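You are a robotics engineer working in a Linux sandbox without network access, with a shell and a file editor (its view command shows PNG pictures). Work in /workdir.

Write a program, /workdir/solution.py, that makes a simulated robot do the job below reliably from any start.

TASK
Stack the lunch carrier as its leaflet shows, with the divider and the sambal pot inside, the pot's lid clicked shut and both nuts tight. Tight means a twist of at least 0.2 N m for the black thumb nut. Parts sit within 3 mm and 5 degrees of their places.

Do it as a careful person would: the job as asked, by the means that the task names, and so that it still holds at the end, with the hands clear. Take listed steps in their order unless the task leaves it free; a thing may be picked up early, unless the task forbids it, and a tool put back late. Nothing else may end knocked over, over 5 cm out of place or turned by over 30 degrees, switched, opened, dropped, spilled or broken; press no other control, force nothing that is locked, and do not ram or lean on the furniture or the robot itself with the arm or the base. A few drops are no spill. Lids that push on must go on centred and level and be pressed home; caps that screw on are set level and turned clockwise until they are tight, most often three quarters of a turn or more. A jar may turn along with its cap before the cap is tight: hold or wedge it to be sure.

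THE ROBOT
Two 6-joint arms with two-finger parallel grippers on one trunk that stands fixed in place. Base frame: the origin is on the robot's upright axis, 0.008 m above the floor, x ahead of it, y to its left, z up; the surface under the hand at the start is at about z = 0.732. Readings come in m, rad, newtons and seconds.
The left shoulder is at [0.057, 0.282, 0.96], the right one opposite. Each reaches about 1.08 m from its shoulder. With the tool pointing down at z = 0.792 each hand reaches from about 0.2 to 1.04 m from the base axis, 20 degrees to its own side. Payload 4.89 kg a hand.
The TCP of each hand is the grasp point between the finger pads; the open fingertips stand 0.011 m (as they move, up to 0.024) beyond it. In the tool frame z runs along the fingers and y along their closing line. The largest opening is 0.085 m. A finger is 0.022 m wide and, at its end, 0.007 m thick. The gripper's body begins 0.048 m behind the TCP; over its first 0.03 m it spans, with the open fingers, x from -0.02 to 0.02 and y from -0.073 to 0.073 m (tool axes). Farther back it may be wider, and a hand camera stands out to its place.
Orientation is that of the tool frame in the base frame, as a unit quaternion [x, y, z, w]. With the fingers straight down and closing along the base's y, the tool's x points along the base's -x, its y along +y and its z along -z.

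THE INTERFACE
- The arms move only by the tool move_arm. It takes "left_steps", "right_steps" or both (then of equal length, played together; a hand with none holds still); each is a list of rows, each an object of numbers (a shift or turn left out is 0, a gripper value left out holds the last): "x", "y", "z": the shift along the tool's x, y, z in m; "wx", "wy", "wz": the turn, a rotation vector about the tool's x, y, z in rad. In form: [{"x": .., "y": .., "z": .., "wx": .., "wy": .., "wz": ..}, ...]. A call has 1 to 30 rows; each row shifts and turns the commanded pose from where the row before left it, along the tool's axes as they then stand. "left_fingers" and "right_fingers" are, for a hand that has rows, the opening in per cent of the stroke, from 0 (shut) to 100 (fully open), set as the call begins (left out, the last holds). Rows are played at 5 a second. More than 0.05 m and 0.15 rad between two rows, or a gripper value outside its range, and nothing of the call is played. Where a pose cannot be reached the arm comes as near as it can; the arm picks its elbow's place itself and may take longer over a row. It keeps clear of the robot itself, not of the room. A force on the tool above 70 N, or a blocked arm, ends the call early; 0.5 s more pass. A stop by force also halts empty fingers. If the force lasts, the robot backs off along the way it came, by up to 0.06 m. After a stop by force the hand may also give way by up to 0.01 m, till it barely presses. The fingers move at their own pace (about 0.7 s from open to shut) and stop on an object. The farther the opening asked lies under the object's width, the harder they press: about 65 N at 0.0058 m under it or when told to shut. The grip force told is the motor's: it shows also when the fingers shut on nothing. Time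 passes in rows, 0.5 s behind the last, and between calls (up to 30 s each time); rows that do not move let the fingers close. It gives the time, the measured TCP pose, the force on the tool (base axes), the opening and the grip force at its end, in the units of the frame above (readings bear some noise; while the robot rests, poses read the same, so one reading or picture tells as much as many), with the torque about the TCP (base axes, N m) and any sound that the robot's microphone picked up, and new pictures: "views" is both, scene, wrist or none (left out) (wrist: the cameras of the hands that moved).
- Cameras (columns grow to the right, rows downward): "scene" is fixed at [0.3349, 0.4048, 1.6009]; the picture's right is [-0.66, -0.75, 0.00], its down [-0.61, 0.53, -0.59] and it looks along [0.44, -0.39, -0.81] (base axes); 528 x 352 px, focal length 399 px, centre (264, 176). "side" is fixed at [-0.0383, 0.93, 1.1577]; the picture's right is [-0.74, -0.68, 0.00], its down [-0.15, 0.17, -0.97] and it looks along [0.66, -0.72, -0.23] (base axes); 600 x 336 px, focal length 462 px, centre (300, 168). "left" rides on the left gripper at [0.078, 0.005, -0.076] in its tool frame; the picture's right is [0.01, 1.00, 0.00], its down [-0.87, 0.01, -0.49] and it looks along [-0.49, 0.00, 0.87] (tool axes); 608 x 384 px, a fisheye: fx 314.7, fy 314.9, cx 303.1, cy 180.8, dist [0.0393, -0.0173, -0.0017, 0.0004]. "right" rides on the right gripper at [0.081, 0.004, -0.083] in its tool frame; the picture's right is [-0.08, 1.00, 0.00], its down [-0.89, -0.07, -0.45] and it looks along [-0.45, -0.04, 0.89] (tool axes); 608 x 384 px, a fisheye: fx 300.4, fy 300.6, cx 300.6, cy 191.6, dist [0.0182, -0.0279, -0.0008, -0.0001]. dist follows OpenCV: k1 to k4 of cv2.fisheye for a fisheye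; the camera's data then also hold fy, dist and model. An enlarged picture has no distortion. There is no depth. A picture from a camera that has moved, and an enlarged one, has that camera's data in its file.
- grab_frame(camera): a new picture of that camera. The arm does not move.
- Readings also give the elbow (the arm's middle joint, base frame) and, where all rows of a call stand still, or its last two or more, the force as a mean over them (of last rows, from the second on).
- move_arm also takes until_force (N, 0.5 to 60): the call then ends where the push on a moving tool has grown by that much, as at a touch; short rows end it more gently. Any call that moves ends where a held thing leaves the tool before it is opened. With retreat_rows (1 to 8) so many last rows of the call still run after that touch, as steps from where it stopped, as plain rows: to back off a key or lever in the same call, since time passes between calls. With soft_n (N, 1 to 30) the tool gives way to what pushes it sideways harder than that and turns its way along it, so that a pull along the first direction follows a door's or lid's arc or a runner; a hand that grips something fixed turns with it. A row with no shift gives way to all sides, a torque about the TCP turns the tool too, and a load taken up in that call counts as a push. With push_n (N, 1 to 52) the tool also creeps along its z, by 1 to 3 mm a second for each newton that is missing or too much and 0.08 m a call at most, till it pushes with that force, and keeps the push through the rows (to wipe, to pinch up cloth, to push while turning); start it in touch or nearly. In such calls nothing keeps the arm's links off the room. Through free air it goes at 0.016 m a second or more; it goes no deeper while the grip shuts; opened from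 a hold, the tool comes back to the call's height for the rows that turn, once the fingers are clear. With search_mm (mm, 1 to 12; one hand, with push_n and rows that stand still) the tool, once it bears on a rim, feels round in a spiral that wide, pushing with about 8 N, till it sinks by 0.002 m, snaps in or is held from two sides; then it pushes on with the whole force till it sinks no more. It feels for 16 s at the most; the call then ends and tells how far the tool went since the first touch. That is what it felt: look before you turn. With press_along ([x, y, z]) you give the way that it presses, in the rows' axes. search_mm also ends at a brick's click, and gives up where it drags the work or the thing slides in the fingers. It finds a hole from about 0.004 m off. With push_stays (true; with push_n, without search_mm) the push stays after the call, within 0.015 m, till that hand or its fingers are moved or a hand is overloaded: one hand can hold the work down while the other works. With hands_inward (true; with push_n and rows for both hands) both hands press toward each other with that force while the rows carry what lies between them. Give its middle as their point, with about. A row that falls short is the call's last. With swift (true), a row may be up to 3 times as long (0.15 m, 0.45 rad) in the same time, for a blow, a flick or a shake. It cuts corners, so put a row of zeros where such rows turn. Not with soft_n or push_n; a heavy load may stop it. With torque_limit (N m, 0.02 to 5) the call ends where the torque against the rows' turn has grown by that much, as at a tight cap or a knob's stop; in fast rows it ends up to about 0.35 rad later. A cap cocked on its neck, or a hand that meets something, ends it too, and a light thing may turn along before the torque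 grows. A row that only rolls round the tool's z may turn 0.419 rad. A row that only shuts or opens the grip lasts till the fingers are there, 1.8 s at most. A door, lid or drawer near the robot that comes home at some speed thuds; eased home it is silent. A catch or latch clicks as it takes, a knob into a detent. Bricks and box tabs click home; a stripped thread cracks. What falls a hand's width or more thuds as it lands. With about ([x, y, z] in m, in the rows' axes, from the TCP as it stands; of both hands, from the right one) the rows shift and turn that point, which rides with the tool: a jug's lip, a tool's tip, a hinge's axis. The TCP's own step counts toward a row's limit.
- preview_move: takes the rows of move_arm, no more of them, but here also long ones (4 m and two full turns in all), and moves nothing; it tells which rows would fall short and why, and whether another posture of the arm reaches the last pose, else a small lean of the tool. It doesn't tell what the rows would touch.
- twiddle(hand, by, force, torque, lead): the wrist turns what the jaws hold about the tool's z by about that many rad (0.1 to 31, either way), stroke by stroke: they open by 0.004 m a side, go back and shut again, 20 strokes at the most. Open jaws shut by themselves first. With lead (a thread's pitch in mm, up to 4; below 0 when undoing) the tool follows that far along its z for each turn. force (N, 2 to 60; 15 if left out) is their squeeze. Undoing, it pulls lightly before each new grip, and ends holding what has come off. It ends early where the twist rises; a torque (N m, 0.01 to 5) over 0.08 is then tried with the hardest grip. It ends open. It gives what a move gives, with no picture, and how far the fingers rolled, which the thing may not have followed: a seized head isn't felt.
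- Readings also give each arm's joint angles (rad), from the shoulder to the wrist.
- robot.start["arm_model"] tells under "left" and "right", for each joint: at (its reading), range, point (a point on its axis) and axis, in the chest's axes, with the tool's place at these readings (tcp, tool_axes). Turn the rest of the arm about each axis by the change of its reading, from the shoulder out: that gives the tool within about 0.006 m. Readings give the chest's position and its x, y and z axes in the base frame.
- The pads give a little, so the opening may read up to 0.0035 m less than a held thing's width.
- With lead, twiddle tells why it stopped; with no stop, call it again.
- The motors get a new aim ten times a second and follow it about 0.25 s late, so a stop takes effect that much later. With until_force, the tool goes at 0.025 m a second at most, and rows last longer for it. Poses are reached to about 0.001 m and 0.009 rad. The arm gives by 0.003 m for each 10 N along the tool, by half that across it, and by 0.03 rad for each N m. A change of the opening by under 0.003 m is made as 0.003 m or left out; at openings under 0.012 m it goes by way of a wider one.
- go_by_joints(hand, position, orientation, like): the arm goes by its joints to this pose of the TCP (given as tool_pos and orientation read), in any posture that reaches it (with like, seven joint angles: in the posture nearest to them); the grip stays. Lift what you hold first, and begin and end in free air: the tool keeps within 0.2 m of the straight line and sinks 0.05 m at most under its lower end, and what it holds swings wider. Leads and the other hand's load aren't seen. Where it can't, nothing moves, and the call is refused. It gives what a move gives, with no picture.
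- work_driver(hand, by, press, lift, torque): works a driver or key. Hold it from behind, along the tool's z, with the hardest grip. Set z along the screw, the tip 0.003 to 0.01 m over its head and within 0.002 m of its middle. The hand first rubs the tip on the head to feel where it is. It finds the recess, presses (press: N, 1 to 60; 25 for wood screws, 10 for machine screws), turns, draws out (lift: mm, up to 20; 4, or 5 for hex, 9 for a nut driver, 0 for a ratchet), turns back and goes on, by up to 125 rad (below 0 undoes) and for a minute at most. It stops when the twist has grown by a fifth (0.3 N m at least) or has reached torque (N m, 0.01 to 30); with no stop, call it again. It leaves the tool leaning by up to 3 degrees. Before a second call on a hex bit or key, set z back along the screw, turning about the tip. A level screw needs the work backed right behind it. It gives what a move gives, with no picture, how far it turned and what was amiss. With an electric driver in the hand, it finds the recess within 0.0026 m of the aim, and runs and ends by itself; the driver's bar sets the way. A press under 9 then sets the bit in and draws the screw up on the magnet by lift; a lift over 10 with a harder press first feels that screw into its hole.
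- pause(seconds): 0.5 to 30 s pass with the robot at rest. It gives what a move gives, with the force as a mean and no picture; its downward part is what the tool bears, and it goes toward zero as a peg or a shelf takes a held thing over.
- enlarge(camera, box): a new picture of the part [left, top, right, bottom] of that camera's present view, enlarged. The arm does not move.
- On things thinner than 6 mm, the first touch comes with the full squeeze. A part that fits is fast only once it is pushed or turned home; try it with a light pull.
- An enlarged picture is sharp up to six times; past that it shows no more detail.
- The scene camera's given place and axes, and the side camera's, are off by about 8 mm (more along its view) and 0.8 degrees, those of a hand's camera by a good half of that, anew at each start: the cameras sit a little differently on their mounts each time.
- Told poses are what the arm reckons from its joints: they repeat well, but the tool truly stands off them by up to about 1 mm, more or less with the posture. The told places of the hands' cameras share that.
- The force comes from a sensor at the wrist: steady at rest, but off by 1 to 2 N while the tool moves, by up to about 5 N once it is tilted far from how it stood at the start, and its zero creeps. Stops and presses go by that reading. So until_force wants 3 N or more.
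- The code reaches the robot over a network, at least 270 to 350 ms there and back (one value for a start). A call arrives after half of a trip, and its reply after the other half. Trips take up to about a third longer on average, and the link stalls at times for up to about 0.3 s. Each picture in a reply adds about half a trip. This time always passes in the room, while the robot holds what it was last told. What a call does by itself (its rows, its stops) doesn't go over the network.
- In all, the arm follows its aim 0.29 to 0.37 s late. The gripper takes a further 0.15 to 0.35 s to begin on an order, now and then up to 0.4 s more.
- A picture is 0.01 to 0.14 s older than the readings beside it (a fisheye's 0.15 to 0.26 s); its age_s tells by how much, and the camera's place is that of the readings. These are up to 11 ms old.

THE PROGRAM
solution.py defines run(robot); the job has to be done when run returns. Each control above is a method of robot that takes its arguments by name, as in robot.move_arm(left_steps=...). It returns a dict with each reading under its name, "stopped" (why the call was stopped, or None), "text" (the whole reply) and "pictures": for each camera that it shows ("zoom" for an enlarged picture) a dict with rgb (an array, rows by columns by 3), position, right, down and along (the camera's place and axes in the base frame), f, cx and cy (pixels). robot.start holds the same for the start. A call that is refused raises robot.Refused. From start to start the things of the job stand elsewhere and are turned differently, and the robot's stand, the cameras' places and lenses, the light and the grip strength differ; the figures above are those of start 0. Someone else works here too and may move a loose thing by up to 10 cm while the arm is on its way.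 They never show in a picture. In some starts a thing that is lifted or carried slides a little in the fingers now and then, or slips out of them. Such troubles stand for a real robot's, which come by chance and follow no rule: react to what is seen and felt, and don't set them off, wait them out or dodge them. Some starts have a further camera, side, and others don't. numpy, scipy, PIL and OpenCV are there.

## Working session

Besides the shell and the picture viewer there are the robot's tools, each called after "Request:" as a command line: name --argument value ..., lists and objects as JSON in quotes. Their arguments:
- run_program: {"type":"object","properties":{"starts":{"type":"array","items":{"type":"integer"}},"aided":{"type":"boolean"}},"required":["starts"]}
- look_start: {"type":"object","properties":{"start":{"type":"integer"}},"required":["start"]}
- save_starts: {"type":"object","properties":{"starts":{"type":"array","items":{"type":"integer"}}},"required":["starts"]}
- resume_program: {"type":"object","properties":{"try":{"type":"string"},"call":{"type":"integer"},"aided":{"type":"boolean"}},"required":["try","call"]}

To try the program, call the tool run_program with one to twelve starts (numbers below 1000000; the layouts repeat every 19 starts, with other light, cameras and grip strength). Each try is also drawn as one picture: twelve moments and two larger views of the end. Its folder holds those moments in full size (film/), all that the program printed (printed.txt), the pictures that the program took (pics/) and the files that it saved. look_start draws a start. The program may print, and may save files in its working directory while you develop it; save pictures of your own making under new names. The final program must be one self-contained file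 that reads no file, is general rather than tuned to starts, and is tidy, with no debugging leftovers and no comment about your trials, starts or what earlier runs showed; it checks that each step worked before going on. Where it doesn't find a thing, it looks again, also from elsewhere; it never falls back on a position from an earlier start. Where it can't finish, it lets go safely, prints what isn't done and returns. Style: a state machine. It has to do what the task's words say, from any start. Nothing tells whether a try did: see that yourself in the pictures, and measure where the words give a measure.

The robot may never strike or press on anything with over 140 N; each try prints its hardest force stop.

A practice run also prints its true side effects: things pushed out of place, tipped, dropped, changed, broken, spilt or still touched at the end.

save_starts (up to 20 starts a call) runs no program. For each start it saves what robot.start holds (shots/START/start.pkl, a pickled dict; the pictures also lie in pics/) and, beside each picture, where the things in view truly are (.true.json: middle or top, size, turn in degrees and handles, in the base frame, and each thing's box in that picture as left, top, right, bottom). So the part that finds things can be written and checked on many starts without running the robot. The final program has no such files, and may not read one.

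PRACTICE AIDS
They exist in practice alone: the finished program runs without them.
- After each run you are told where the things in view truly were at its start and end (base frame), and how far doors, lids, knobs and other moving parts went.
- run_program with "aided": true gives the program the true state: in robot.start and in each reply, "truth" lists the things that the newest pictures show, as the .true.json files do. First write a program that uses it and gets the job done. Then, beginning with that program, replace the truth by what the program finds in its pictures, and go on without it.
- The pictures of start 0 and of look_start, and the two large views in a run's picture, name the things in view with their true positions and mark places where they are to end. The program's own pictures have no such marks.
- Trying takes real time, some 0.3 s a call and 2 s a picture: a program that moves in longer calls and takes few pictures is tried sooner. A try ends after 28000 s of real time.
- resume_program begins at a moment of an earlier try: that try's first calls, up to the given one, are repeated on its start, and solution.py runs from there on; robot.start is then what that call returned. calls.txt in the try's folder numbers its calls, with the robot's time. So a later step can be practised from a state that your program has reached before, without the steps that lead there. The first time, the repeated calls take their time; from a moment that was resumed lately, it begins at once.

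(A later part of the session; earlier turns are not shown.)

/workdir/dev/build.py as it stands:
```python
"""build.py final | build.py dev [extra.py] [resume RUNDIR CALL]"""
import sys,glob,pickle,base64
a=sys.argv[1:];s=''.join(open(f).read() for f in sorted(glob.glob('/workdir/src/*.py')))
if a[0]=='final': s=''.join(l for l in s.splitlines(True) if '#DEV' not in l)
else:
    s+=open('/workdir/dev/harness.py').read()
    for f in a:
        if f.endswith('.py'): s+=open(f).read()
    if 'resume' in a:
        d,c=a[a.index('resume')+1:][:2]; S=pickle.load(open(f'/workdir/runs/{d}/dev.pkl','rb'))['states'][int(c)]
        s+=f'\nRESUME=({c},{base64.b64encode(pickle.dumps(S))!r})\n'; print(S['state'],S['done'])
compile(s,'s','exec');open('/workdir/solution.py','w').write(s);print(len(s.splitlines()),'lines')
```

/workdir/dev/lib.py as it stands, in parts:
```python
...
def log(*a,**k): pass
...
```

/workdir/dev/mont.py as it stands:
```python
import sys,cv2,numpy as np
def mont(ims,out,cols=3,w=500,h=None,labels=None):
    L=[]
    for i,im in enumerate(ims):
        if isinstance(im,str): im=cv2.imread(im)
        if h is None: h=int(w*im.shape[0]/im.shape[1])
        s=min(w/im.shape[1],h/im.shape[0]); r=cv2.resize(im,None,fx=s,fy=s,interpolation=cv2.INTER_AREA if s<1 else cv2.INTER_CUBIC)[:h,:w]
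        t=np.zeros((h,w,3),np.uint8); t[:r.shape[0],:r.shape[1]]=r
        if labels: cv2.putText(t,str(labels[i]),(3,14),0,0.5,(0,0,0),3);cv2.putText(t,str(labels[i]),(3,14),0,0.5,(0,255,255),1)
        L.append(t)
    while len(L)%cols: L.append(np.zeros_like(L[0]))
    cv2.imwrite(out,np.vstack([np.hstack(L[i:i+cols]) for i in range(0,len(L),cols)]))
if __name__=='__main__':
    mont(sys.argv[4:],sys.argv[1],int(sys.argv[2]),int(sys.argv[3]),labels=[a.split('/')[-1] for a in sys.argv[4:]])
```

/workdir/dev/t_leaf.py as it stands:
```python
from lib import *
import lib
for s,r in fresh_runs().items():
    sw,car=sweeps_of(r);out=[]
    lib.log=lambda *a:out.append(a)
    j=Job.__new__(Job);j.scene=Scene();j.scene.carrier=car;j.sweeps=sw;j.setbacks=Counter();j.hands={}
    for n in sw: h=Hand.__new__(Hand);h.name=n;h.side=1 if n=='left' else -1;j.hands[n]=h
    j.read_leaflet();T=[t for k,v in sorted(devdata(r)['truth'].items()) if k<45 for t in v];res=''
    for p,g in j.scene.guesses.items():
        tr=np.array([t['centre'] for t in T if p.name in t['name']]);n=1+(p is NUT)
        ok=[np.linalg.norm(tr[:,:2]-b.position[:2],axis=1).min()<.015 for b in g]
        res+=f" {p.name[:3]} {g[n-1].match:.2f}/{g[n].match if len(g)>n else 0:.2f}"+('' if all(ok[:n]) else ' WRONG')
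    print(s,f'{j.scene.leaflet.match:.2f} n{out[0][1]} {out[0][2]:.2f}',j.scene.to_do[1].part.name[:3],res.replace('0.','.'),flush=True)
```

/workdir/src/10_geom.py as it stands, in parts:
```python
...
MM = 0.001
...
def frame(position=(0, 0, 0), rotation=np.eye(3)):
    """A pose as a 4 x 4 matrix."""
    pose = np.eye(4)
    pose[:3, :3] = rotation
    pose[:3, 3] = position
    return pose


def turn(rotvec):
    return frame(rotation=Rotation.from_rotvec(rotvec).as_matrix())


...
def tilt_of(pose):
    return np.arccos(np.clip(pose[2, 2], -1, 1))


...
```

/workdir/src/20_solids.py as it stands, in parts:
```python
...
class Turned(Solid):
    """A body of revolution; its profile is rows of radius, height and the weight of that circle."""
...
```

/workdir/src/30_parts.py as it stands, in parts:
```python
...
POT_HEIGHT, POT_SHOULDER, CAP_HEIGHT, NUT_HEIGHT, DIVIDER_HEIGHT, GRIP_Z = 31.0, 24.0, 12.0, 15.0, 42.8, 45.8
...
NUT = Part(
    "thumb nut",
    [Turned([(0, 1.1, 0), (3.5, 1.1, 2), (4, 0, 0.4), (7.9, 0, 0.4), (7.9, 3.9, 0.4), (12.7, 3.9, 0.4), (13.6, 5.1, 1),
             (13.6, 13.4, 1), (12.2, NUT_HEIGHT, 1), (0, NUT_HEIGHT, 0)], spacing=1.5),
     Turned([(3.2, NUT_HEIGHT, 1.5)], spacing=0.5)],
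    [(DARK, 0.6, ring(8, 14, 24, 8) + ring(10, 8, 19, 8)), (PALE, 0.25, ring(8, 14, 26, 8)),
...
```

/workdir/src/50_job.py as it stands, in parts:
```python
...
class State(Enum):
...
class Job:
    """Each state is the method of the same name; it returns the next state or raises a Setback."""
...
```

```bash
cd /workdir && . dev/env; grep -H "left the tool\|isn't in the fingers" runs/01[4-8]*/printed.txt runs/02*/printed.txt | sed 's/runs.//; s/printed.txt//; s/the commanded.*//' | cut -c1-140; for r in runs/018_start* runs/02[234]_start*; do awk -v r=$r '/=====/{st=$0} /===== (LIFT|PICK)/{t=$2} /SETBACK.*left the tool/{print r, "since", t, st, $2}' $r/log.txt; done | cut -c1-120
```

```text
014_start0/:inspect: the right arm was stopped in row 16 (right hand): the held thing left the tool; 
017_start20/:pick: the right arm was stopped in row 5 (right hand): the held thing left the tool; 
017_start24/:carry: the right arm was stopped in row 8 (right hand): the held thing left the tool; 
018_start24/:carry: the right arm was stopped in row 10 (right hand): the held thing left the tool; 
018_start30/:carry: the left arm was stopped in row 8 (left hand): the held thing left the tool; 
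018_start32/:carry: the left arm was stopped in row 9 (left hand): the held thing left the tool; 
021_start24/:pick: the right arm was stopped in row 6 (right hand): the held thing left the tool; 
022_start47/:carry: the right arm was stopped in row 6 (right hand): the held thing left the tool; 
022_start48/:carry: the right arm was stopped in row 8 (right hand): the held thing left the tool; 
022_start54/:pick: the right arm was stopped in row 1 (right hand): the held thing left the tool; 
022_start54/:pick: the right arm was stopped in row 4 (right hand): the held thing left the tool; 
023_start58/:lift: the right arm was stopped in row 5 (right hand): the held thing left the tool; 
023_start59/:lift: the right arm was stopped in row 5 (right hand): the held thing left the tool; 
023_start63/:lift: the right arm was stopped in row 7 (right hand): the held thing left the tool; 
023_start63/:carry: the right arm was stopped in row 5 (right hand): the held thing left the tool; 
023_start63/:lift: the right arm was stopped in row 7 (right hand): the held thing left the tool; 
023_start68/:inspect: the right arm was stopped in row 10 (right hand): the held thing left the tool; 
023_start74/:align: the green lid isn't in the fingers as it should be
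024_start113/:carry: the right arm was stopped in row 3 (right hand): the held thing left the tool; 
024_start64/:lift: the yellow tin isn't in the fingers as it should be
024_start77/:inspect: the left arm was stopped in row 8 (left hand): the held thing left the tool; 
025_start103/:lift: the right arm was stopped in row 5 (right hand): the held thing left the tool; 
025_start103/:lift: the right arm was stopped in row 7 (right hand): the held thing left the tool; 
025_start103/:carry: the right arm was stopped in row 5 (right hand): the held thing left the tool; 
025_start108/:lift: the right arm was stopped in row 1 (right hand): the held thing left the tool; 
025_start109/:carry: the right arm was stopped in row 9 (right hand): the held thing left the tool; 
025_start111/:lift: the right arm was stopped in row 7 (right hand): the held thing left the tool; 
runs/018_start24 since 99s] [60 124s] ===== CARRY divider cpu 22 128s]
runs/018_start30 since 203s] [105 215s] ===== CARRY yellow tin cpu 28 219s]
runs/018_start32 since 349s] [185 362s] ===== CARRY red tin cpu 49 365s]
runs/022_start47 since 548s] [262 565s] ===== CARRY handle cpu 96 568s]
runs/022_start48 since 546s] [272 557s] ===== CARRY thumb nut cpu 95 561s]
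runs/022_start54 since 224s] [110 224s] ===== PICK sambal pot cpu 38 241s]
runs/022_start54 since 241s] [118 241s] ===== PICK sambal pot cpu 39 244s]
runs/023_start58 since 113s] [53 113s] ===== LIFT divider cpu 28 115s]
runs/023_start59 since 495s] [227 495s] ===== LIFT green lid cpu 86 497s]
runs/023_start63 since 113s] [53 113s] ===== LIFT divider cpu 25 115s]
runs/023_start63 since 600s] [273 603s] ===== CARRY green lid cpu 106 606s]
runs/023_start63 since 656s] [296 656s] ===== LIFT green lid cpu 120 658s]
runs/023_start68 since 108s] [55 110s] ===== INSPECT divider cpu 24 114s]
runs/024_start113 since 626s] [300 628s] ===== CARRY thumb nut cpu 117 631s]
runs/024_start77 since 154s] [72 156s] ===== INSPECT divider cpu 28 159s]
```

```bash
cd /workdir && . dev/env; cat > dev/x_flip.py <<'E'

_pick = Job.pick; PHASE = [0]
_UP = list(NUT.core)
_DOWN = [Turned([(r, NUT_HEIGHT - z, w) for r, z, w in s.profile[::-1]], spacing=s.spacing) for s in _UP]
def flip_pick(job):
    k = len(job.scene.done)
    if k == 7 + int(SPY.start['left_tool_pos'][0] * 1e4) % 2 and PHASE[0] < 2 and tilt_of(job.target.pose) < 0.33:
        for s in job.scene.to_do: s.solids
        PHASE[0] += 1
        NUT.core[:] = _DOWN if PHASE[0] == 1 else _UP
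        t = job.target; t.solids = NUT.solids; t.pose = t.pose @ frame(NUT_HEIGHT * MM * t.scale * Z) @ turn(np.pi * X)
        job.setbacks[k] = 1
        log('FLIP', PHASE[0])
        if PHASE[0] == 2: return State.SEARCH
    return _pick(job)
Job.pick = flip_pick
E
time python dev/t_leaf.py 2>&1 | tail -5; python dev/build.py dev dev/x_flip.py
```

```text
77 0.73 n35 0.77 yel  red .75/.00 yel .71/.00 sam .76/.00 thu .73/.38 div .70/.41 ora .91/.62 gre .91/.00 han .79/.22
87 0.84 n21 0.81 yel  red .63/.00 yel .70/.23 sam .75/.00 thu .64/.39 div .77/.00 ora .69/.46 gre .81/.00 han .45/.45
94 0.80 n28 0.79 yel  red .74/.00 yel .79/.00 sam .84/.00 thu .87/.34 div .71/.27 ora .91/.37 gre .89/.00 han .79/.55
113 0.79 n28 0.70 yel  red .67/.00 yel .75/.00 sam .86/.25 thu .88/.35 div .71/.42 ora .68/.55 WRONG gre .90/.00 han .82/.54
132 0.79 n35 0.85 yel  red .74/.00 yel .78/.00 sam .87/.00 thu .91/.35 div .76/.00 ora .90/.55 gre .89/.00 han .78/.58
2371 lines
real	8m18.540s
user	8m9.769s
sys	0m16.064s
```

```bash
cd /workdir && . dev/env; mkdir -p keep/src_026 && cp src/* keep/src_026/; (nice python dev/t_leaf.py > /tmp/leaf.txt 2>&1 &) ; echo started
```

```text
started
```

Request:
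run_program --starts '[140,141,142,143,144,145,146,147,148,149,150,101]' --aided true

```text
start 140: the program ran to its end; ended at 1463 s after 650 calls; force stops 0; side effects: none; picture: runs/026_start140/film.png
truly, at the start (base frame, m): green tin middle [0.668, 0.025, 0.833], turned -98.0 degrees; blue divider middle [0.813, -0.324, 0.768], turned -79.0 degrees; yellow tin middle [0.735, 0.327, 0.775], turned 153.0 degrees; sambal pot middle [0.57, -0.048, 0.751], turned -127.0 degrees; red tin middle [0.548, 0.253, 0.775], turned -31.0 degrees; green lid middle [0.785, -0.18, 0.759], turned 93.0 degrees; carrying handle middle [0.557, -0.177, 0.772], turned 40.0 degrees; orange lid middle [0.709, -0.315, 0.752], turned 179.0 degrees; black thumb nut middle [0.592, -0.29, 0.753], turned -149.0 degrees; black thumb nut middle [0.512, -0.321, 0.743], turned -36.0 degrees; lid board middle [0.716, -0.222, 0.747], turned -78.0 degrees; tin board middle [0.678, 0.276, 0.739], turned -71.0 degrees
truly, at the end (base frame, m): green tin middle [0.668, 0.023, 0.833], turned -102.0 degrees; blue divider middle [0.668, 0.023, 0.762], turned -102.0 degrees; yellow tin middle [0.668, 0.023, 0.819], turned -102.0 degrees; sambal pot middle [0.668, 0.023, 0.813], turned -139.0 degrees; red tin middle [0.668, 0.024, 0.874], turned 78.0 degrees; green lid middle [0.669, 0.024, 0.913], turned 78.0 degrees; carrying handle middle [0.669, 0.023, 0.938], turned 78.0 degrees; orange lid middle [0.668, 0.023, 0.829], turned -152.0 degrees; black thumb nut middle [0.685, 0.101, 0.921], turned 125.0 degrees; black thumb nut middle [0.651, -0.055, 0.92], turned 51.0 degrees; checked tea towel middle [0.703, 0.586, 0.757], its own corners [[0.679, 0.659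, 0.736], [0.794, 0.647, 0.736], [0.702, 0.525, 0.736], [0.566, 0.566, 0.736]], 21% lying open; lid board middle [0.716, -0.222, 0.747], turned -78.0 degrees; tin board middle [0.678, 0.276, 0.739], turned -71.0 degrees
pick: the thumb nut has been moved
lift: the thumb nut has to be righted
lift: the thumb nut has to be righted
lift: the thumb nut has to be righted
lift: the thumb nut has to be righted

start 141: the program ran to its end; ended at 1537 s after 647 calls; force stops 0; side effects: none; picture: runs/026_start141/film.png
truly, at the start (base frame, m): green tin middle [0.727, 0.029, 0.832], turned 25.0 degrees; blue divider middle [0.813, -0.262, 0.775], turned 95.0 degrees; yellow tin middle [0.706, 0.33, 0.783], turned 172.0 degrees; sambal pot middle [0.578, 0.06, 0.759], turned 151.0 degrees; red tin middle [0.509, 0.284, 0.783], turned 134.0 degrees; green lid middle [0.805, -0.166, 0.766], turned 13.0 degrees; carrying handle middle [0.669, -0.167, 0.781], turned 102.0 degrees; orange lid middle [0.621, -0.237, 0.76], turned 49.0 degrees; black thumb nut middle [0.68, -0.273, 0.761], turned -13.0 degrees; black thumb nut middle [0.599, -0.29, 0.752], turned -6.0 degrees; tin board middle [0.628, 0.297, 0.75], turned -82.0 degrees; lid board middle [0.739, -0.199, 0.756], turned -74.0 degrees; checked tea towel middle [0.63, 0.603, 0.767], its own corners [[0.597, 0.672, 0.746], [0.713, 0.674, 0.746], [0.636, 0.542, 0.746], [0.496, 0.567, 0.746]], 21% lying open
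truly, at the end (base frame, m): green tin middle [0.727, 0.031, 0.832], turned 23.0 degrees; blue divider middle [0.726, 0.032, 0.769], turned 23.0 degrees; yellow tin middle [0.726, 0.031, 0.82], turned -157.0 degrees; sambal pot middle [0.726, 0.03, 0.814], turned 144.0 degrees; red tin middle [0.727, 0.031, 0.869], turned -156.0 degrees; green lid middle [0.728, 0.031, 0.903], turned 24.0 degrees; carrying handle middle [0.727, 0.03, 0.926], turned -157.0 degrees; orange lid middle [0.726, 0.03, 0.828], turned 45.0 degrees; black thumb nut middle [0.792, 0.059, 0.91], turned -79.0 degrees; black thumb nut middle [0.662, 0.003, 0.91], turned 75.0 degrees; checked tea towel middle [0.63, 0.603, 0.767], its own corners [[0.597, 0.672, 0.746], [0.713, 0.674, 0.746], [0.636, 0.542, 0.746], [0.496, 0.567, 0.746]], 21% lying open; tin board middle [0.628, 0.297, 0.75], turned -82.0 degrees; lid board middle [0.739, -0.199, 0.756], turned -74.0 degrees
lift: the right arm was stopped in row 7 (right hand): the held thing left the tool; the commanded pose is now the measured one
lift: the thumb nut has to be righted
lift: the thumb nut has to be righted
lift: the thumb nut has to be righted
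lift: the thumb nut has to be righted

start 142: the program ran to its end; ended at 1463 s after 622 calls; force stops 0; side effects: none; picture: runs/026_start142/film.png
truly, at the start (base frame, m): green tin middle [0.73, 0.043, 0.835], turned -173.0 degrees; blue divider middle [0.828, -0.293, 0.771], turned 92.0 degrees; yellow tin middle [0.763, 0.37, 0.778], turned 98.0 degrees; sambal pot middle [0.534, 0.145, 0.754], turned -87.0 degrees; red tin middle [0.555, 0.341, 0.778], turned -168.0 degrees; green lid middle [0.777, -0.161, 0.762], turned 1.0 degrees; carrying handle middle [0.656, -0.176, 0.778], turned -72.0 degrees; orange lid middle [0.579, -0.237, 0.754], turned 36.0 degrees; black thumb nut middle [0.556, -0.335, 0.745], turned 25.0 degrees; black thumb nut middle [0.523, -0.281, 0.745], turned 112.0 degrees; lid board middle [0.71, -0.22, 0.75], turned -72.0 degrees; tin board middle [0.682, 0.372, 0.742], turned -76.0 degrees
truly, at the end (base frame, m): green tin middle [0.732, 0.045, 0.835], turned -178.0 degrees; blue divider middle [0.732, 0.044, 0.764], turned 2.0 degrees; yellow tin middle [0.732, 0.046, 0.821], turned -178.0 degrees; sambal pot middle [0.731, 0.046, 0.815], turned -115.0 degrees; red tin middle [0.732, 0.045, 0.876], turned -178.0 degrees; green lid middle [0.733, 0.044, 0.914], turned 2.0 degrees; carrying handle middle [0.732, 0.045, 0.94], turned 1.0 degrees; orange lid middle [0.731, 0.046, 0.831], turned 8.0 degrees; black thumb nut middle [0.653, 0.042, 0.922], turned 176.0 degrees; black thumb nut middle [0.812, 0.048, 0.922], turned 107.0 degrees; tin board middle [0.682, 0.372, 0.742], turned -76.0 degrees; checked tea towel middle [0.683, 0.619, 0.76], its own corners [[0.657, 0.691, 0.738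], [0.772, 0.683, 0.738], [0.684, 0.558, 0.738], [0.546, 0.595, 0.738]], 21% lying open; lid board middle [0.71, -0.22, 0.75], turned -72.0 degrees
lift: the thumb nut has to be righted
lift: the thumb nut has to be righted
lift: the thumb nut has to be righted
lift: the thumb nut has to be righted

start 143: the program ran to its end; ended at 1773 s after 744 calls; force stops 0; side effects: none; picture: runs/026_start143/film.png
truly, at the start (base frame, m): green tin middle [0.748, -0.045, 0.826], turned 53.0 degrees; blue divider middle [0.917, -0.368, 0.77], turned 81.0 degrees; yellow tin middle [0.853, 0.222, 0.777], turned -147.0 degrees; sambal pot middle [0.652, -0.139, 0.755], turned 109.0 degrees; red tin middle [0.665, 0.284, 0.777], turned -151.0 degrees; green lid middle [0.92, -0.25, 0.762], turned 40.0 degrees; carrying handle middle [0.805, -0.264, 0.776], turned -114.0 degrees; orange lid middle [0.758, -0.257, 0.756], turned 118.0 degrees; black thumb nut middle [0.68, -0.318, 0.748], turned 74.0 degrees; black thumb nut middle [0.793, -0.359, 0.757], turned -91.0 degrees; tin board middle [0.762, 0.212, 0.746], turned -87.0 degrees; lid board middle [0.846, -0.292, 0.752], turned -85.0 degrees
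truly, at the end (base frame, m): green tin middle [0.748, -0.045, 0.826], turned 46.0 degrees; blue divider middle [0.748, -0.045, 0.764], turned 46.0 degrees; yellow tin middle [0.748, -0.046, 0.814], turned -134.0 degrees; sambal pot middle [0.748, -0.047, 0.809], turned 105.0 degrees; red tin middle [0.748, -0.045, 0.862], turned -134.0 degrees; green lid middle [0.748, -0.045, 0.895], turned 46.0 degrees; carrying handle middle [0.748, -0.046, 0.917], turned -134.0 degrees; orange lid middle [0.748, -0.047, 0.822], turned 176.0 degrees; black thumb nut middle [0.7, -0.096, 0.902], turned -143.0 degrees; black thumb nut middle [0.796, 0.005, 0.902], turned 95.0 degrees; checked tea towel middle [0.725, 0.528, 0.763], its own corners [[0.689, 0.596, 0.742], [0.804, 0.603, 0.742], [0.734, 0.467, 0.742], [0.592, 0.486, 0.742]], 21% lying open
insert: the divider was stopped 7 mm over its seat
insert: the orange lid was stopped 6 mm over its seat
align: the red tin has slid in the fingers
pick: the fingers missed the thumb nut
pick: the fingers missed the thumb nut
find_part: the thumb nut isn't where it was seen
lift: the right arm was stopped in row 6 (right hand): the held thing left the tool; the commanded pose is now the measured one
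pick: the fingers missed the thumb nut
pick: the fingers missed the thumb nut
pick: the fingers missed the thumb nut
lift: the thumb nut has to be righted
lift: the thumb nut has to be righted
carry: the right arm was stopped in row 8 (right hand): the held thing left the tool; the commanded pose is now the measured one

start 144: the program ran to its end; ended at 1524 s after 665 calls; force stops 0; side effects: none; picture: runs/026_start144/film.png
truly, at the start (base frame, m): green tin middle [0.83, -0.03, 0.842], turned -51.0 degrees; blue divider middle [0.974, -0.34, 0.779], turned 112.0 degrees; yellow tin middle [0.81, 0.316, 0.786], turned 159.0 degrees; sambal pot middle [0.679, -0.007, 0.763], turned 21.0 degrees; red tin middle [0.621, 0.188, 0.786], turned -153.0 degrees; green lid middle [0.946, -0.236, 0.77], turned -21.0 degrees; carrying handle middle [0.832, -0.255, 0.786], turned 112.0 degrees; orange lid middle [0.772, -0.272, 0.763], turned 20.0 degrees; black thumb nut middle [0.856, -0.375, 0.765], turned 52.0 degrees; black thumb nut middle [0.714, -0.347, 0.754], turned 157.0 degrees; lid board middle [0.879, -0.273, 0.759], turned -75.0 degrees; tin board middle [0.741, 0.227, 0.751], turned -73.0 degrees
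truly, at the end (base frame, m): green tin middle [0.804, -0.031, 0.842], turned -52.0 degrees; blue divider middle [0.804, -0.03, 0.773], turned 128.0 degrees; yellow tin middle [0.804, -0.031, 0.829], turned 128.0 degrees; sambal pot middle [0.803, -0.03, 0.823], turned 19.0 degrees; red tin middle [0.804, -0.031, 0.883], turned 128.0 degrees; green lid middle [0.804, -0.03, 0.92], turned -52.0 degrees; carrying handle middle [0.805, -0.031, 0.945], turned 128.0 degrees; orange lid middle [0.803, -0.03, 0.838], turned 8.0 degrees; black thumb nut middle [0.852, -0.092, 0.928], turned 79.0 degrees; black thumb nut middle [0.756, 0.031, 0.928], turned -63.0 degrees; checked tea towel middle [0.672, 0.524, 0.769], its own corners [[0.632, 0.589, 0.747], [0.746, 0.605, 0.747], [0.686, 0.464, 0.747], [0.544, 0.472, 0.747]], 21% lying open
lift: the thumb nut isn't in the fingers as it should be
lift: the thumb nut has to be righted
lift: the thumb nut has to be righted
lift: the thumb nut has to be righted
lift: the thumb nut has to be righted

start 145: the program ran to its end; ended at 1554 s after 628 calls; force stops 0; side effects: none; picture: runs/026_start145/film.png
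truly, at the start (base frame, m): green tin middle [0.736, 0.059, 0.841], turned 87.0 degrees; blue divider middle [0.817, -0.338, 0.776], turned 92.0 degrees; yellow tin middle [0.771, 0.333, 0.784], turned -18.0 degrees; sambal pot middle [0.591, -0.025, 0.759], turned 144.0 degrees; red tin middle [0.636, 0.264, 0.784], turned -60.0 degrees; green lid middle [0.825, -0.159, 0.767], turned 38.0 degrees; carrying handle middle [0.714, -0.173, 0.783], turned 104.0 degrees; orange lid middle [0.626, -0.141, 0.76], turned 107.0 degrees; black thumb nut middle [0.568, -0.356, 0.75], turned -5.0 degrees; black thumb nut middle [0.607, -0.245, 0.761], turned -154.0 degrees; tin board middle [0.702, 0.305, 0.748], turned -71.0 degrees; lid board middle [0.738, -0.22, 0.755], turned -88.0 degrees; checked tea towel middle [0.718, 0.603, 0.765], its own corners [[0.693, 0.675, 0.743], [0.808, 0.665, 0.743], [0.717, 0.542, 0.743], [0.581, 0.582, 0.743]], 21% lying open
truly, at the end (base frame, m): green tin middle [0.735, 0.059, 0.841], turned 83.0 degrees; blue divider middle [0.737, 0.059, 0.77], turned 83.0 degrees; yellow tin middle [0.736, 0.059, 0.827], turned 83.0 degrees; sambal pot middle [0.735, 0.059, 0.821], turned 168.0 degrees; red tin middle [0.735, 0.059, 0.883], turned 83.0 degrees; green lid middle [0.736, 0.059, 0.921], turned 83.0 degrees; carrying handle middle [0.736, 0.059, 0.947], turned -97.0 degrees; orange lid middle [0.735, 0.059, 0.837], turned 139.0 degrees; black thumb nut middle [0.725, -0.021, 0.929], turned -143.0 degrees; black thumb nut middle [0.745, 0.138, 0.929], turned -75.0 degrees; checked tea towel middle [0.718, 0.603, 0.765], its own corners [[0.693, 0.675, 0.743], [0.808, 0.665, 0.743], [0.717, 0.542, 0.743], [0.581, 0.582, 0.743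]], 21% lying open; tin board middle [0.702, 0.305, 0.748], turned -71.0 degrees; lid board middle [0.738, -0.22, 0.755], turned -88.0 degrees
lift: the thumb nut has to be righted
lift: the thumb nut has to be righted
lift: the thumb nut has to be righted
lift: the thumb nut has to be righted

start 146: the program ran to its end; ended at 1530 s after 620 calls; force stops 0; side effects: none; picture: runs/026_start146/film.png
truly, at the start (base frame, m): green tin middle [0.767, 0.044, 0.836], turned -117.0 degrees; blue divider middle [0.88, -0.299, 0.778], turned 103.0 degrees; yellow tin middle [0.54, 0.252, 0.786], turned 68.0 degrees; sambal pot middle [0.604, 0.008, 0.762], turned 115.0 degrees; red tin middle [0.752, 0.307, 0.786], turned -78.0 degrees; green lid middle [0.857, -0.149, 0.769], turned -10.0 degrees; carrying handle middle [0.757, -0.193, 0.784], turned 129.0 degrees; orange lid middle [0.654, -0.166, 0.762], turned -153.0 degrees; black thumb nut middle [0.631, -0.274, 0.754], turned -165.0 degrees; black thumb nut middle [0.704, -0.331, 0.764], turned 41.0 degrees; lid board middle [0.792, -0.222, 0.759], turned -77.0 degrees; tin board middle [0.671, 0.29, 0.752], turned -78.0 degrees; checked tea towel middle [0.642, 0.595, 0.769], its own corners [[0.606, 0.663, 0.748], [0.721, 0.67, 0.748], [0.651, 0.535, 0.748], [0.509, 0.553, 0.748]], 21% lying open
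truly, at the end (base frame, m): green tin middle [0.765, 0.043, 0.836], turned -121.0 degrees; blue divider middle [0.766, 0.043, 0.772], turned 59.0 degrees; yellow tin middle [0.765, 0.044, 0.824], turned -121.0 degrees; sambal pot middle [0.764, 0.044, 0.818], turned 134.0 degrees; red tin middle [0.765, 0.042, 0.874], turned -121.0 degrees; green lid middle [0.766, 0.043, 0.909], turned -121.0 degrees; carrying handle middle [0.765, 0.043, 0.933], turned -122.0 degrees; orange lid middle [0.764, 0.044, 0.833], turned -144.0 degrees; black thumb nut middle [0.728, -0.02, 0.916], turned -11.0 degrees; black thumb nut middle [0.802, 0.106, 0.917], turned 73.0 degrees; checked tea towel middle [0.642, 0.595, 0.769], its own corners [[0.606, 0.663, 0.748], [0.721, 0.67, 0.748], [0.651, 0.535, 0.748], [0.509, 0.553, 0.748]], 21% lying open; tin board middle [0.671, 0.29, 0.752], turned -78.0 degrees
lift: the thumb nut has to be righted
lift: the thumb nut has to be righted
lift: the thumb nut has to be righted
lift: the thumb nut has to be righted

start 147: the program ran to its end; ended at 2074 s after 739 calls; force stops 0; side effects: none; picture: runs/026_start147/film.png
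truly, at the start (base frame, m): green tin middle [0.611, 0.052, 0.824], turned -78.0 degrees; blue divider middle [0.742, -0.351, 0.765], turned 108.0 degrees; yellow tin middle [0.528, 0.276, 0.773], turned -30.0 degrees; sambal pot middle [0.504, -0.024, 0.75], turned 107.0 degrees; red tin middle [0.681, 0.305, 0.773], turned -98.0 degrees; green lid middle [0.773, -0.201, 0.757], turned -143.0 degrees; carrying handle middle [0.648, -0.197, 0.771], turned 102.0 degrees; orange lid middle [0.577, -0.179, 0.75], turned 29.0 degrees; black thumb nut middle [0.625, -0.312, 0.752], turned -82.0 degrees; black thumb nut middle [0.486, -0.266, 0.742], turned -45.0 degrees; tin board middle [0.6, 0.306, 0.74], turned -81.0 degrees; lid board middle [0.687, -0.256, 0.746], turned -90.0 degrees; checked tea towel middle [0.625, 0.582, 0.757], its own corners [[0.596, 0.653, 0.736], [0.711, 0.649, 0.736], [0.628, 0.521, 0.736], [0.489, 0.553, 0.736]], 21% lying open
truly, at the end (base frame, m): green tin middle [0.611, 0.052, 0.824], turned -79.0 degrees; blue divider middle [0.611, 0.052, 0.759], turned 101.0 degrees; yellow tin middle [0.611, 0.052, 0.811], turned -78.0 degrees; sambal pot middle [0.611, 0.053, 0.806], turned 78.0 degrees; red tin middle [0.681, 0.305, 0.773], turned -98.0 degrees; green lid middle [0.773, -0.201, 0.757], turned -143.0 degrees; carrying handle middle [0.648, -0.197, 0.771], turned 102.0 degrees; orange lid middle [0.577, -0.179, 0.75], turned 29.0 degrees; black thumb nut middle [0.625, -0.312, 0.752], turned -82.0 degrees; black thumb nut middle [0.486, -0.266, 0.742], turned -45.0 degrees; checked tea towel middle [0.625, 0.582, 0.757], its own corners [[0.596, 0.653, 0.736], [0.711, 0.649, 0.736], [0.628, 0.521, 0.736], [0.489,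 0.553, 0.736]], 21% lying open; tin board middle [0.6, 0.306, 0.74], turned -81.0 degrees; lid board middle [0.687, -0.256, 0.746], turned -90.0 degrees
pick: there is no room to take the divider
find_part: the orange lid isn't where it was seen
find_part: the orange lid isn't where it was seen
find_part: the orange lid isn't where it was seen
find_part: the orange lid isn't where it was seen
find_part: the orange lid isn't where it was seen
find_part: the orange lid isn't where it was seen
find_part: the orange lid isn't where it was seen
find_part: the orange lid isn't where it was seen
find_part: the orange lid isn't where it was seen
find_part: the orange lid isn't where it was seen
find_part: the orange lid isn't where it was seen
find_part: the orange lid isn't where it was seen
find_part: the orange lid isn't where it was seen
not done: fit the orange lid, fit the red tin, fit the green lid, fit the handle, fit the thumb nut, fit the thumb nut, start the thumb nut, tighten the thumb nut, tighten the thumb nut

start 148: the program ran to its end; ended at 1644 s after 678 calls; force stops 0; side effects: none; picture: runs/026_start148/film.png
truly, at the start (base frame, m): green tin middle [0.811, -0.006, 0.822], turned 62.0 degrees; blue divider middle [0.826, -0.329, 0.764], turned 105.0 degrees; yellow tin middle [0.674, 0.286, 0.771], turned -171.0 degrees; sambal pot middle [0.572, 0.04, 0.749], turned -91.0 degrees; red tin middle [0.856, 0.271, 0.771], turned -13.0 degrees; green lid middle [0.783, -0.197, 0.756], turned -164.0 degrees; carrying handle middle [0.678, -0.237, 0.77], turned 101.0 degrees; orange lid middle [0.622, -0.251, 0.749], turned 126.0 degrees; black thumb nut middle [0.535, -0.245, 0.741], turned -76.0 degrees; black thumb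 nut middle [0.589, -0.32, 0.741], turned 81.0 degrees; tin board middle [0.77, 0.268, 0.739], turned -94.0 degrees; lid board middle [0.744, -0.261, 0.745], turned -79.0 degrees; checked tea towel middle [0.805, 0.574, 0.756], its own corners [[0.788, 0.649, 0.734], [0.901, 0.627, 0.734], [0.799, 0.514, 0.734], [0.667, 0.567, 0.734]], 21% lying open
truly, at the end (base frame, m): green tin middle [0.809, -0.006, 0.822], turned 56.0 degrees; blue divider middle [0.809, -0.005, 0.758], turned 56.0 degrees; yellow tin middle [0.809, -0.005, 0.81], turned -124.0 degrees; sambal pot middle [0.81, -0.005, 0.804], turned -72.0 degrees; red tin middle [0.809, -0.006, 0.86], turned 56.0 degrees; green lid middle [0.809, -0.006, 0.894], turned -123.0 degrees; carrying handle middle [0.809, -0.006, 0.918], turned -124.0 degrees; orange lid middle [0.81, -0.005, 0.818], turned 100.0 degrees; black thumb nut middle [0.769, -0.066, 0.902], turned -25.0 degrees; black thumb nut middle [0.85, 0.055, 0.902], turned -34.0 degrees; lid board middle [0.744, -0.261, 0.745], turned -79.0 degrees
carry: the right arm was stopped in row 12 (right hand): the held thing left the tool; the commanded pose is now the measured one
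lift: the thumb nut has to be righted
lift: the thumb nut has to be righted
lift: the thumb nut has to be righted
lift: the thumb nut has to be righted

start 149: the program ran to its end; ended at 1612 s after 696 calls; force stops 0; side effects: none; picture: runs/026_start149/film.png
truly, at the start (base frame, m): green tin middle [0.772, 0.076, 0.838], turned 93.0 degrees; blue divider middle [0.864, -0.311, 0.778], turned 103.0 degrees; yellow tin middle [0.593, 0.268, 0.785], turned 121.0 degrees; sambal pot middle [0.572, -0.042, 0.762], turned 157.0 degrees; red tin middle [0.797, 0.342, 0.785], turned -119.0 degrees; green lid middle [0.851, -0.137, 0.769], turned -65.0 degrees; carrying handle middle [0.715, -0.156, 0.784], turned 86.0 degrees; orange lid middle [0.643, -0.144, 0.762], turned 43.0 degrees; black thumb nut middle [0.729, -0.311, 0.764], turned -108.0 degrees; black thumb nut middle [0.612, -0.263, 0.754], turned 32.0 degrees; tin board middle [0.725, 0.307, 0.751], turned -81.0 degrees; lid board middle [0.782, -0.202, 0.758], turned -75.0 degrees
truly, at the end (base frame, m): green tin middle [0.774, 0.073, 0.838], turned 87.0 degrees; blue divider middle [0.774, 0.073, 0.772], turned 87.0 degrees; yellow tin middle [0.774, 0.073, 0.825], turned 86.0 degrees; sambal pot middle [0.774, 0.073, 0.819], turned 124.0 degrees; red tin middle [0.774, 0.073, 0.876], turned 86.0 degrees; green lid middle [0.774, 0.073, 0.912], turned -93.0 degrees; carrying handle middle [0.775, 0.073, 0.936], turned 86.0 degrees; orange lid middle [0.774, 0.073, 0.834], turned 0.0 degrees; black thumb nut middle [0.778, 0.148, 0.92], turned 46.0 degrees; black thumb nut middle [0.77, -0.001, 0.919], turned -10.0 degrees; checked tea towel middle [0.709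, 0.627, 0.769], its own corners [[0.679, 0.697, 0.747], [0.794, 0.696, 0.747], [0.714, 0.566, 0.747], [0.574, 0.595, 0.747]], 21% lying open; tin board middle [0.725, 0.307, 0.751], turned -81.0 degrees
lift: the thumb nut has to be righted
lift: the thumb nut has to be righted
pick: the thumb nut has been moved
lift: the thumb nut has to be righted
lift: the thumb nut has to be righted

start 150: the program ran to its end; ended at 1536 s after 644 calls; force stops 0; side effects: none; picture: runs/026_start150/film.png
truly, at the start (base frame, m): green tin middle [0.715, 0.008, 0.843], turned -107.0 degrees; blue divider middle [0.742, -0.351, 0.778], turned 90.0 degrees; yellow tin middle [0.548, 0.286, 0.783], turned 21.0 degrees; sambal pot middle [0.505, -0.09, 0.761], turned 137.0 degrees; red tin middle [0.771, 0.254, 0.785], turned -127.0 degrees; green lid middle [0.726, -0.211, 0.769], turned 110.0 degrees; carrying handle middle [0.616, -0.236, 0.785], turned 128.0 degrees; orange lid middle [0.525, -0.286, 0.762], turned 131.0 degrees; black thumb nut middle [0.618, -0.356, 0.763], turned -132.0 degrees; black thumb nut middle [0.46, -0.332, 0.753], turned 18.0 degrees; lid board middle [0.649, -0.269, 0.758], turned -75.0 degrees; tin board middle [0.709, 0.237, 0.75], turned -95.0 degrees
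truly, at the end (base frame, m): green tin middle [0.717, 0.009, 0.843], turned -109.0 degrees; blue divider middle [0.717, 0.009, 0.772], turned 71.0 degrees; yellow tin middle [0.718, 0.008, 0.829], turned 71.0 degrees; sambal pot middle [0.717, 0.009, 0.823], turned 148.0 degrees; red tin middle [0.717, 0.009, 0.884], turned -109.0 degrees; green lid middle [0.718, 0.01, 0.922], turned 71.0 degrees; carrying handle middle [0.718, 0.01, 0.948], turned -110.0 degrees; orange lid middle [0.717, 0.009, 0.838], turned 152.0 degrees; black thumb nut middle [0.743, 0.085, 0.93], turned 26.0 degrees; black thumb nut middle [0.691, -0.066, 0.93], turned -24.0 degrees; lid board middle [0.649, -0.269, 0.758], turned -75.0 degrees; checked tea towel middle [0.744, 0.567, 0.767], its own corners [[0.728, 0.642, 0.746], [0.841, 0.618, 0.746], [0.737, 0.506, 0.746], [0.606, 0.562, 0.746]], 21% lying open
lift: the thumb nut has to be righted
lift: the thumb nut has to be righted
lift: the thumb nut has to be righted
lift: the thumb nut has to be righted

start 101: the program ran to its end; ended at 1735 s after 716 calls; force stops 0; side effects: none; picture: runs/026_start101/film.png
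truly, at the start (base frame, m): green tin middle [0.784, -0.062, 0.843], turned 167.0 degrees; blue divider middle [0.712, -0.476, 0.782], turned 69.0 degrees; yellow tin middle [0.657, 0.189, 0.79], turned -71.0 degrees; sambal pot middle [0.606, -0.127, 0.765], turned 60.0 degrees; red tin middle [0.865, 0.164, 0.79], turned -87.0 degrees; green lid middle [0.75, -0.32, 0.773], turned 12.0 degrees; carrying handle middle [0.65, -0.279, 0.788], turned 61.0 degrees; orange lid middle [0.564, -0.267, 0.766], turned 67.0 degrees; black thumb nut middle [0.55, -0.315, 0.768], turned -165.0 degrees; black thumb nut middle [0.53, -0.419, 0.768], turned -153.0 degrees; lid board middle [0.682, -0.342, 0.762], turned -103.0 degrees; tin board middle [0.796, 0.164, 0.755], turned -101.0 degrees
truly, at the end (base frame, m): green tin middle [0.787, -0.061, 0.843], turned 163.0 degrees; blue divider middle [0.788, -0.059, 0.776], turned 163.0 degrees; yellow tin middle [0.786, -0.06, 0.83], turned -17.0 degrees; sambal pot middle [0.785, -0.061, 0.824], turned 67.0 degrees; red tin middle [0.787, -0.061, 0.883], turned 163.0 degrees; green lid middle [0.787, -0.06, 0.92], turned 163.0 degrees; carrying handle middle [0.787, -0.06, 0.944], turned -17.0 degrees; orange lid middle [0.785, -0.061, 0.839], turned 48.0 degrees; black thumb nut middle [0.714, -0.039, 0.927], turned -12.0 degrees; black thumb nut middle [0.86, -0.083, 0.927], turned 148.0 degrees; lid board middle [0.682, -0.342, 0.762], turned -103.0 degrees
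inspect: the right arm was stopped in row 4 (right hand): the held thing left the tool; the commanded pose is now the measured one
pick: the sambal pot has been moved
lift: the thumb nut has to be righted
lift: the thumb nut has to be righted
lift: the thumb nut has to be righted
lift: the right arm was stopped in row 7 (right hand): the held thing left the tool; the commanded pose is now the measured one
lift: the thumb nut has to be righted
lift: the thumb nut has to be righted
```

```bash
cd /workdir && . dev/env; grep -c WRONG /tmp/leaf.txt; grep WRONG /tmp/leaf.txt | cut -c1-150; grep "stock orange\| part m\|SETBACK" runs/026_start147/log.txt | head -30 | cut -c1-260
```

```text
3
11 0.81 n22 0.76 yel  red .62/.19 yel .75/.00 sam .78/.00 thu .52/.38 div .51/.00 ora .88/.51 gre .85/.00 han .53/.47 WRONG
68 0.82 n21 0.63 yel  red .67/.00 yel .72/.00 sam .77/.00 thu .51/.38 div .49/.00 ora .86/.51 gre .80/.00 han .53/.42 WRONG
113 0.79 n28 0.70 yel  red .67/.00 yel .75/.00 sam .86/.25 thu .88/.35 div .71/.42 ora .68/.55 WRONG gre .90/.00 han .82/.54
[44 76s] stock orange lid [([0.528, 0.044, 0.735], 0.42), ([0.76, -0.418, 0.735], 0.4), ([0.752, -0.196, 0.735], 0.37), ([0.798, -0.2, 0.745], 0.3), ([0.854, -0.196, 0.735], 0.27), ([0.658, 0.286, 0.745], 0.25)]
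[49 103s] N2 part m 0.92 [ 741.4  -350.35  745.12] yaw 108.45 tilt 0.00  likeness=0.73 found=True
[49 103s] SETBACK there is no room to take the divider
[62 126s] stock orange lid [([0.822, -0.15, 0.745], 0.43), ([0.75, -0.194, 0.745], 0.38), ([0.798, -0.198, 0.745], 0.31), ([0.504, -0.018, 0.745], 0.29), ([0.65, 0.292, 0.745], 0.27), ([0.702, 0.276, 0.745], 0.25)]
[67 145s] N5 part m 0.81 [ 741.11 -350.38  745.37] yaw 108.47 tilt 0.00  likeness=0.93 found=True
[100 214s] N17 part m 0.76 [528.9  275.36 744.73] yaw 149.58 tilt 0.00  likeness=0.73 found=True
[128 277s] N27 part m 0.77 [503.74 -23.71 735.53] yaw -0.05 tilt 0.00  likeness=0.78 found=True
[156 330s] N37 part m 0.24 [ 823.29 -145.75  744.93] yaw -14.07 tilt 81.97  likeness=0.40 found=False
[160 340s] N38 part m 0.22 [ 750.27 -194.84  738.62] yaw 12.51 tilt 61.41  likeness=0.68 found=False
[160 340s] SETBACK the orange lid isn't where it was seen
[173 368s] stock orange lid [([0.582, 0.164, 0.735], 0.46), ([0.75, -0.194, 0.745], 0.39), ([0.846, -0.192, 0.745], 0.26), ([0.798, -0.198, 0.745], 0.25)]
[178 382s] N41 part m 0.27 [592.35 174.68 759.68] yaw 8.57 tilt 75.96  likeness=0.35 found=False
[182 397s] N42 part m 0.20 [ 750.57 -207.91  742.65] yaw 0.00 tilt 0.00  likeness=0.68 found=False
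[186 408s] N43 part m 0.24 [ 841.79 -177.83  777.14] yaw 3.82 tilt 109.70  likeness=0.60 found=False
[190 419s] N44 part m 0.33 [ 788.92 -207.96  760.52] yaw 20.97 tilt 62.32  likeness=0.58 found=False
[190 419s] SETBACK the orange lid isn't where it was seen
[203 447s] stock orange lid [([0.58, 0.159, 0.734], 0.41), ([0.75, -0.193, 0.744], 0.39), ([0.8, -0.197, 0.744], 0.29), ([0.856, -0.195, 0.734], 0.26), ([0.644, 0.075, 0.744], 0.26), ([0.824, -0.151, 0.744], 0.25)]
[208 460s] N47 part m 0.48 [611.24  54.97 799.11] yaw -0.57 tilt 23.67  likeness=0.95 found=False
[212 473s] N48 part m 0.45 [610.62  53.68 798.18] yaw -0.15 tilt 11.66  likeness=0.93 found=False
[216 492s] N49 part m 0.48 [611.04  51.16 800.17] yaw 1.41 tilt 26.18  likeness=0.93 found=False
[220 505s] N50 part m 0.47 [611.85  51.12 795.34] yaw 2.28 tilt 23.03  likeness=0.89 found=False
[224 524s] N51 part m 0.22 [ 738.59 -189.06  757.99] yaw -1.06 tilt 90.00  likeness=0.73 found=False
[228 534s] N52 part m 0.31 [ 789.42 -209.73  758.86] yaw 22.18 tilt 63.68  likeness=0.62 found=False
[232 546s] N53 part m 0.51 [611.67  51.27 799.93] yaw 4.87 tilt 28.86  likeness=0.95 found=False
[236 558s] N54 part m 0.47 [612.35  51.61 798.3 ] yaw 3.68 tilt 25.82  likeness=0.91 found=False
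[240 577s] N55 part m 0.35 [584.88 172.87 759.52] yaw 8.29 tilt 74.66  likeness=0.38 found=False
[240 577s] SETBACK the orange lid isn't where it was seen
[253 606s] stock orange lid [([0.584, 0.16, 0.734], 0.43), ([0.75, -0.194, 0.744], 0.4), ([0.8, -0.198, 0.744], 0.29), ([0.856, -0.194, 0.734], 0.26)]
[258 619s] N58 part m 0.50 [611.12  51.03 799.99] yaw 2.08 tilt 26.37  likeness=0.94 found=True
[262 632s] N59 part m 0.48 [611.96  51.58 799.11] yaw 3.01 tilt 25.25  likeness=0.92 found=False
```

```bash
cd /workdir && . dev/env; ls -l --time-style=full-iso keep/src_026/10_geom.py /tmp/leaf.txt runs/026_start*/film.png runs/026_start140/log.txt runs/026_start140/solution.py| awk '{print $6,substr($7,1,8),$9}'; tail -qn1 runs/026_start*/log.txt | cut -c1-100; grep -h "=====" runs/026_start147/log.txt | tail -1; P=runs/026_start147/pics; ls $P | grep right.png | head -6; python dev/mont.py /tmp/v/a.png 2 700 $(ls $P/*_right.png | sed -n 2,5p)
```

```text
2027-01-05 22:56:18 /tmp/leaf.txt
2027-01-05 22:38:36 keep/src_026/10_geom.py
1970-01-01 00:00:00 runs/026_start101/film.png
1970-01-01 00:00:00 runs/026_start140/film.png
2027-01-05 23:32:56 runs/026_start140/log.txt
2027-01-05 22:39:21 runs/026_start140/solution.py
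1970-01-01 00:00:00 runs/026_start141/film.png
1970-01-01 00:00:00 runs/026_start142/film.png
1970-01-01 00:00:00 runs/026_start143/film.png
1970-01-01 00:00:00 runs/026_start144/film.png
1970-01-01 00:00:00 runs/026_start145/film.png
1970-01-01 00:00:00 runs/026_start146/film.png
1970-01-01 00:00:00 runs/026_start147/film.png
1970-01-01 00:00:00 runs/026_start148/film.png
1970-01-01 00:00:00 runs/026_start149/film.png
1970-01-01 00:00:00 runs/026_start150/film.png
[716 1735s]    . move_arm {'left_steps': 11} [ 439.8  459.2 1049.1] F[0.0, -0.5, -0.4] T[0.06, -0.01
[650 1463s]    . move_arm {'left_steps': 12} [ 439.7  459.8 1049.2] F[0.0, 0.6, 0.2] T[-0.09, -0.02,
[647 1537s]    . move_arm {'left_steps': 12} [ 439.   459.8 1049. ] F[1.1, -1.6, -1.0] T[0.22, 0.15,
[622 1463s]    . move_arm {'left_steps': 12} [ 440.4  460.5 1049.8] F[0.4, -0.1, 0.4] T[0.02, 0.03, 
[744 1772s]    . move_arm {'left_steps': 13} [ 441.8  461.1 1051.2] F[0.4, 0.1, 0.0] T[-0.02, 0.04, 
[665 1524s]    . move_arm {'left_steps': 13} [ 440.4  460.8 1049.6] F[0.2, -0.2, 1.0] T[0.06, 0.01, 
[628 1553s]    . move_arm {'left_steps': 12} [ 440.9  460.4 1049.2] F[0.9, -0.1, 0.0] T[0.01, 0.1, -
[620 1530s]    . move_arm {'left_steps': 13} [ 440.3  459.9 1049.3] F[0.2, 0.2, 0.7] T[-0.04, 0.04, 
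[739 2074s]    . move_arm {'right_steps': 10} [ 438.6 -339.8 1048.4] F[0.0, 0.0, -0.9] T[-0.02, 0.05
[678 1644s]    . move_arm {'left_steps': 12} [ 441.5  460.9 1049.3] F[0.6, 0.3, -0.8] T[-0.09, 0.07,
[696 1612s]    . move_arm {'left_steps': 12} [ 440.5  460.2 1051.3] F[0.0, 0.0, -0.5] T[0.02, 0.01, 
[644 1536s]    . move_arm {'left_steps': 13} [ 440.4  460.3 1051.5] F[-0.1, 0.5, -0.5] T[-0.04, 0.01
[738 2071s] ===== FINISH orange lid cpu 908
000_right.png
026_right.png
028_right.png
031_right.png
034_right.png
071_right.png
```

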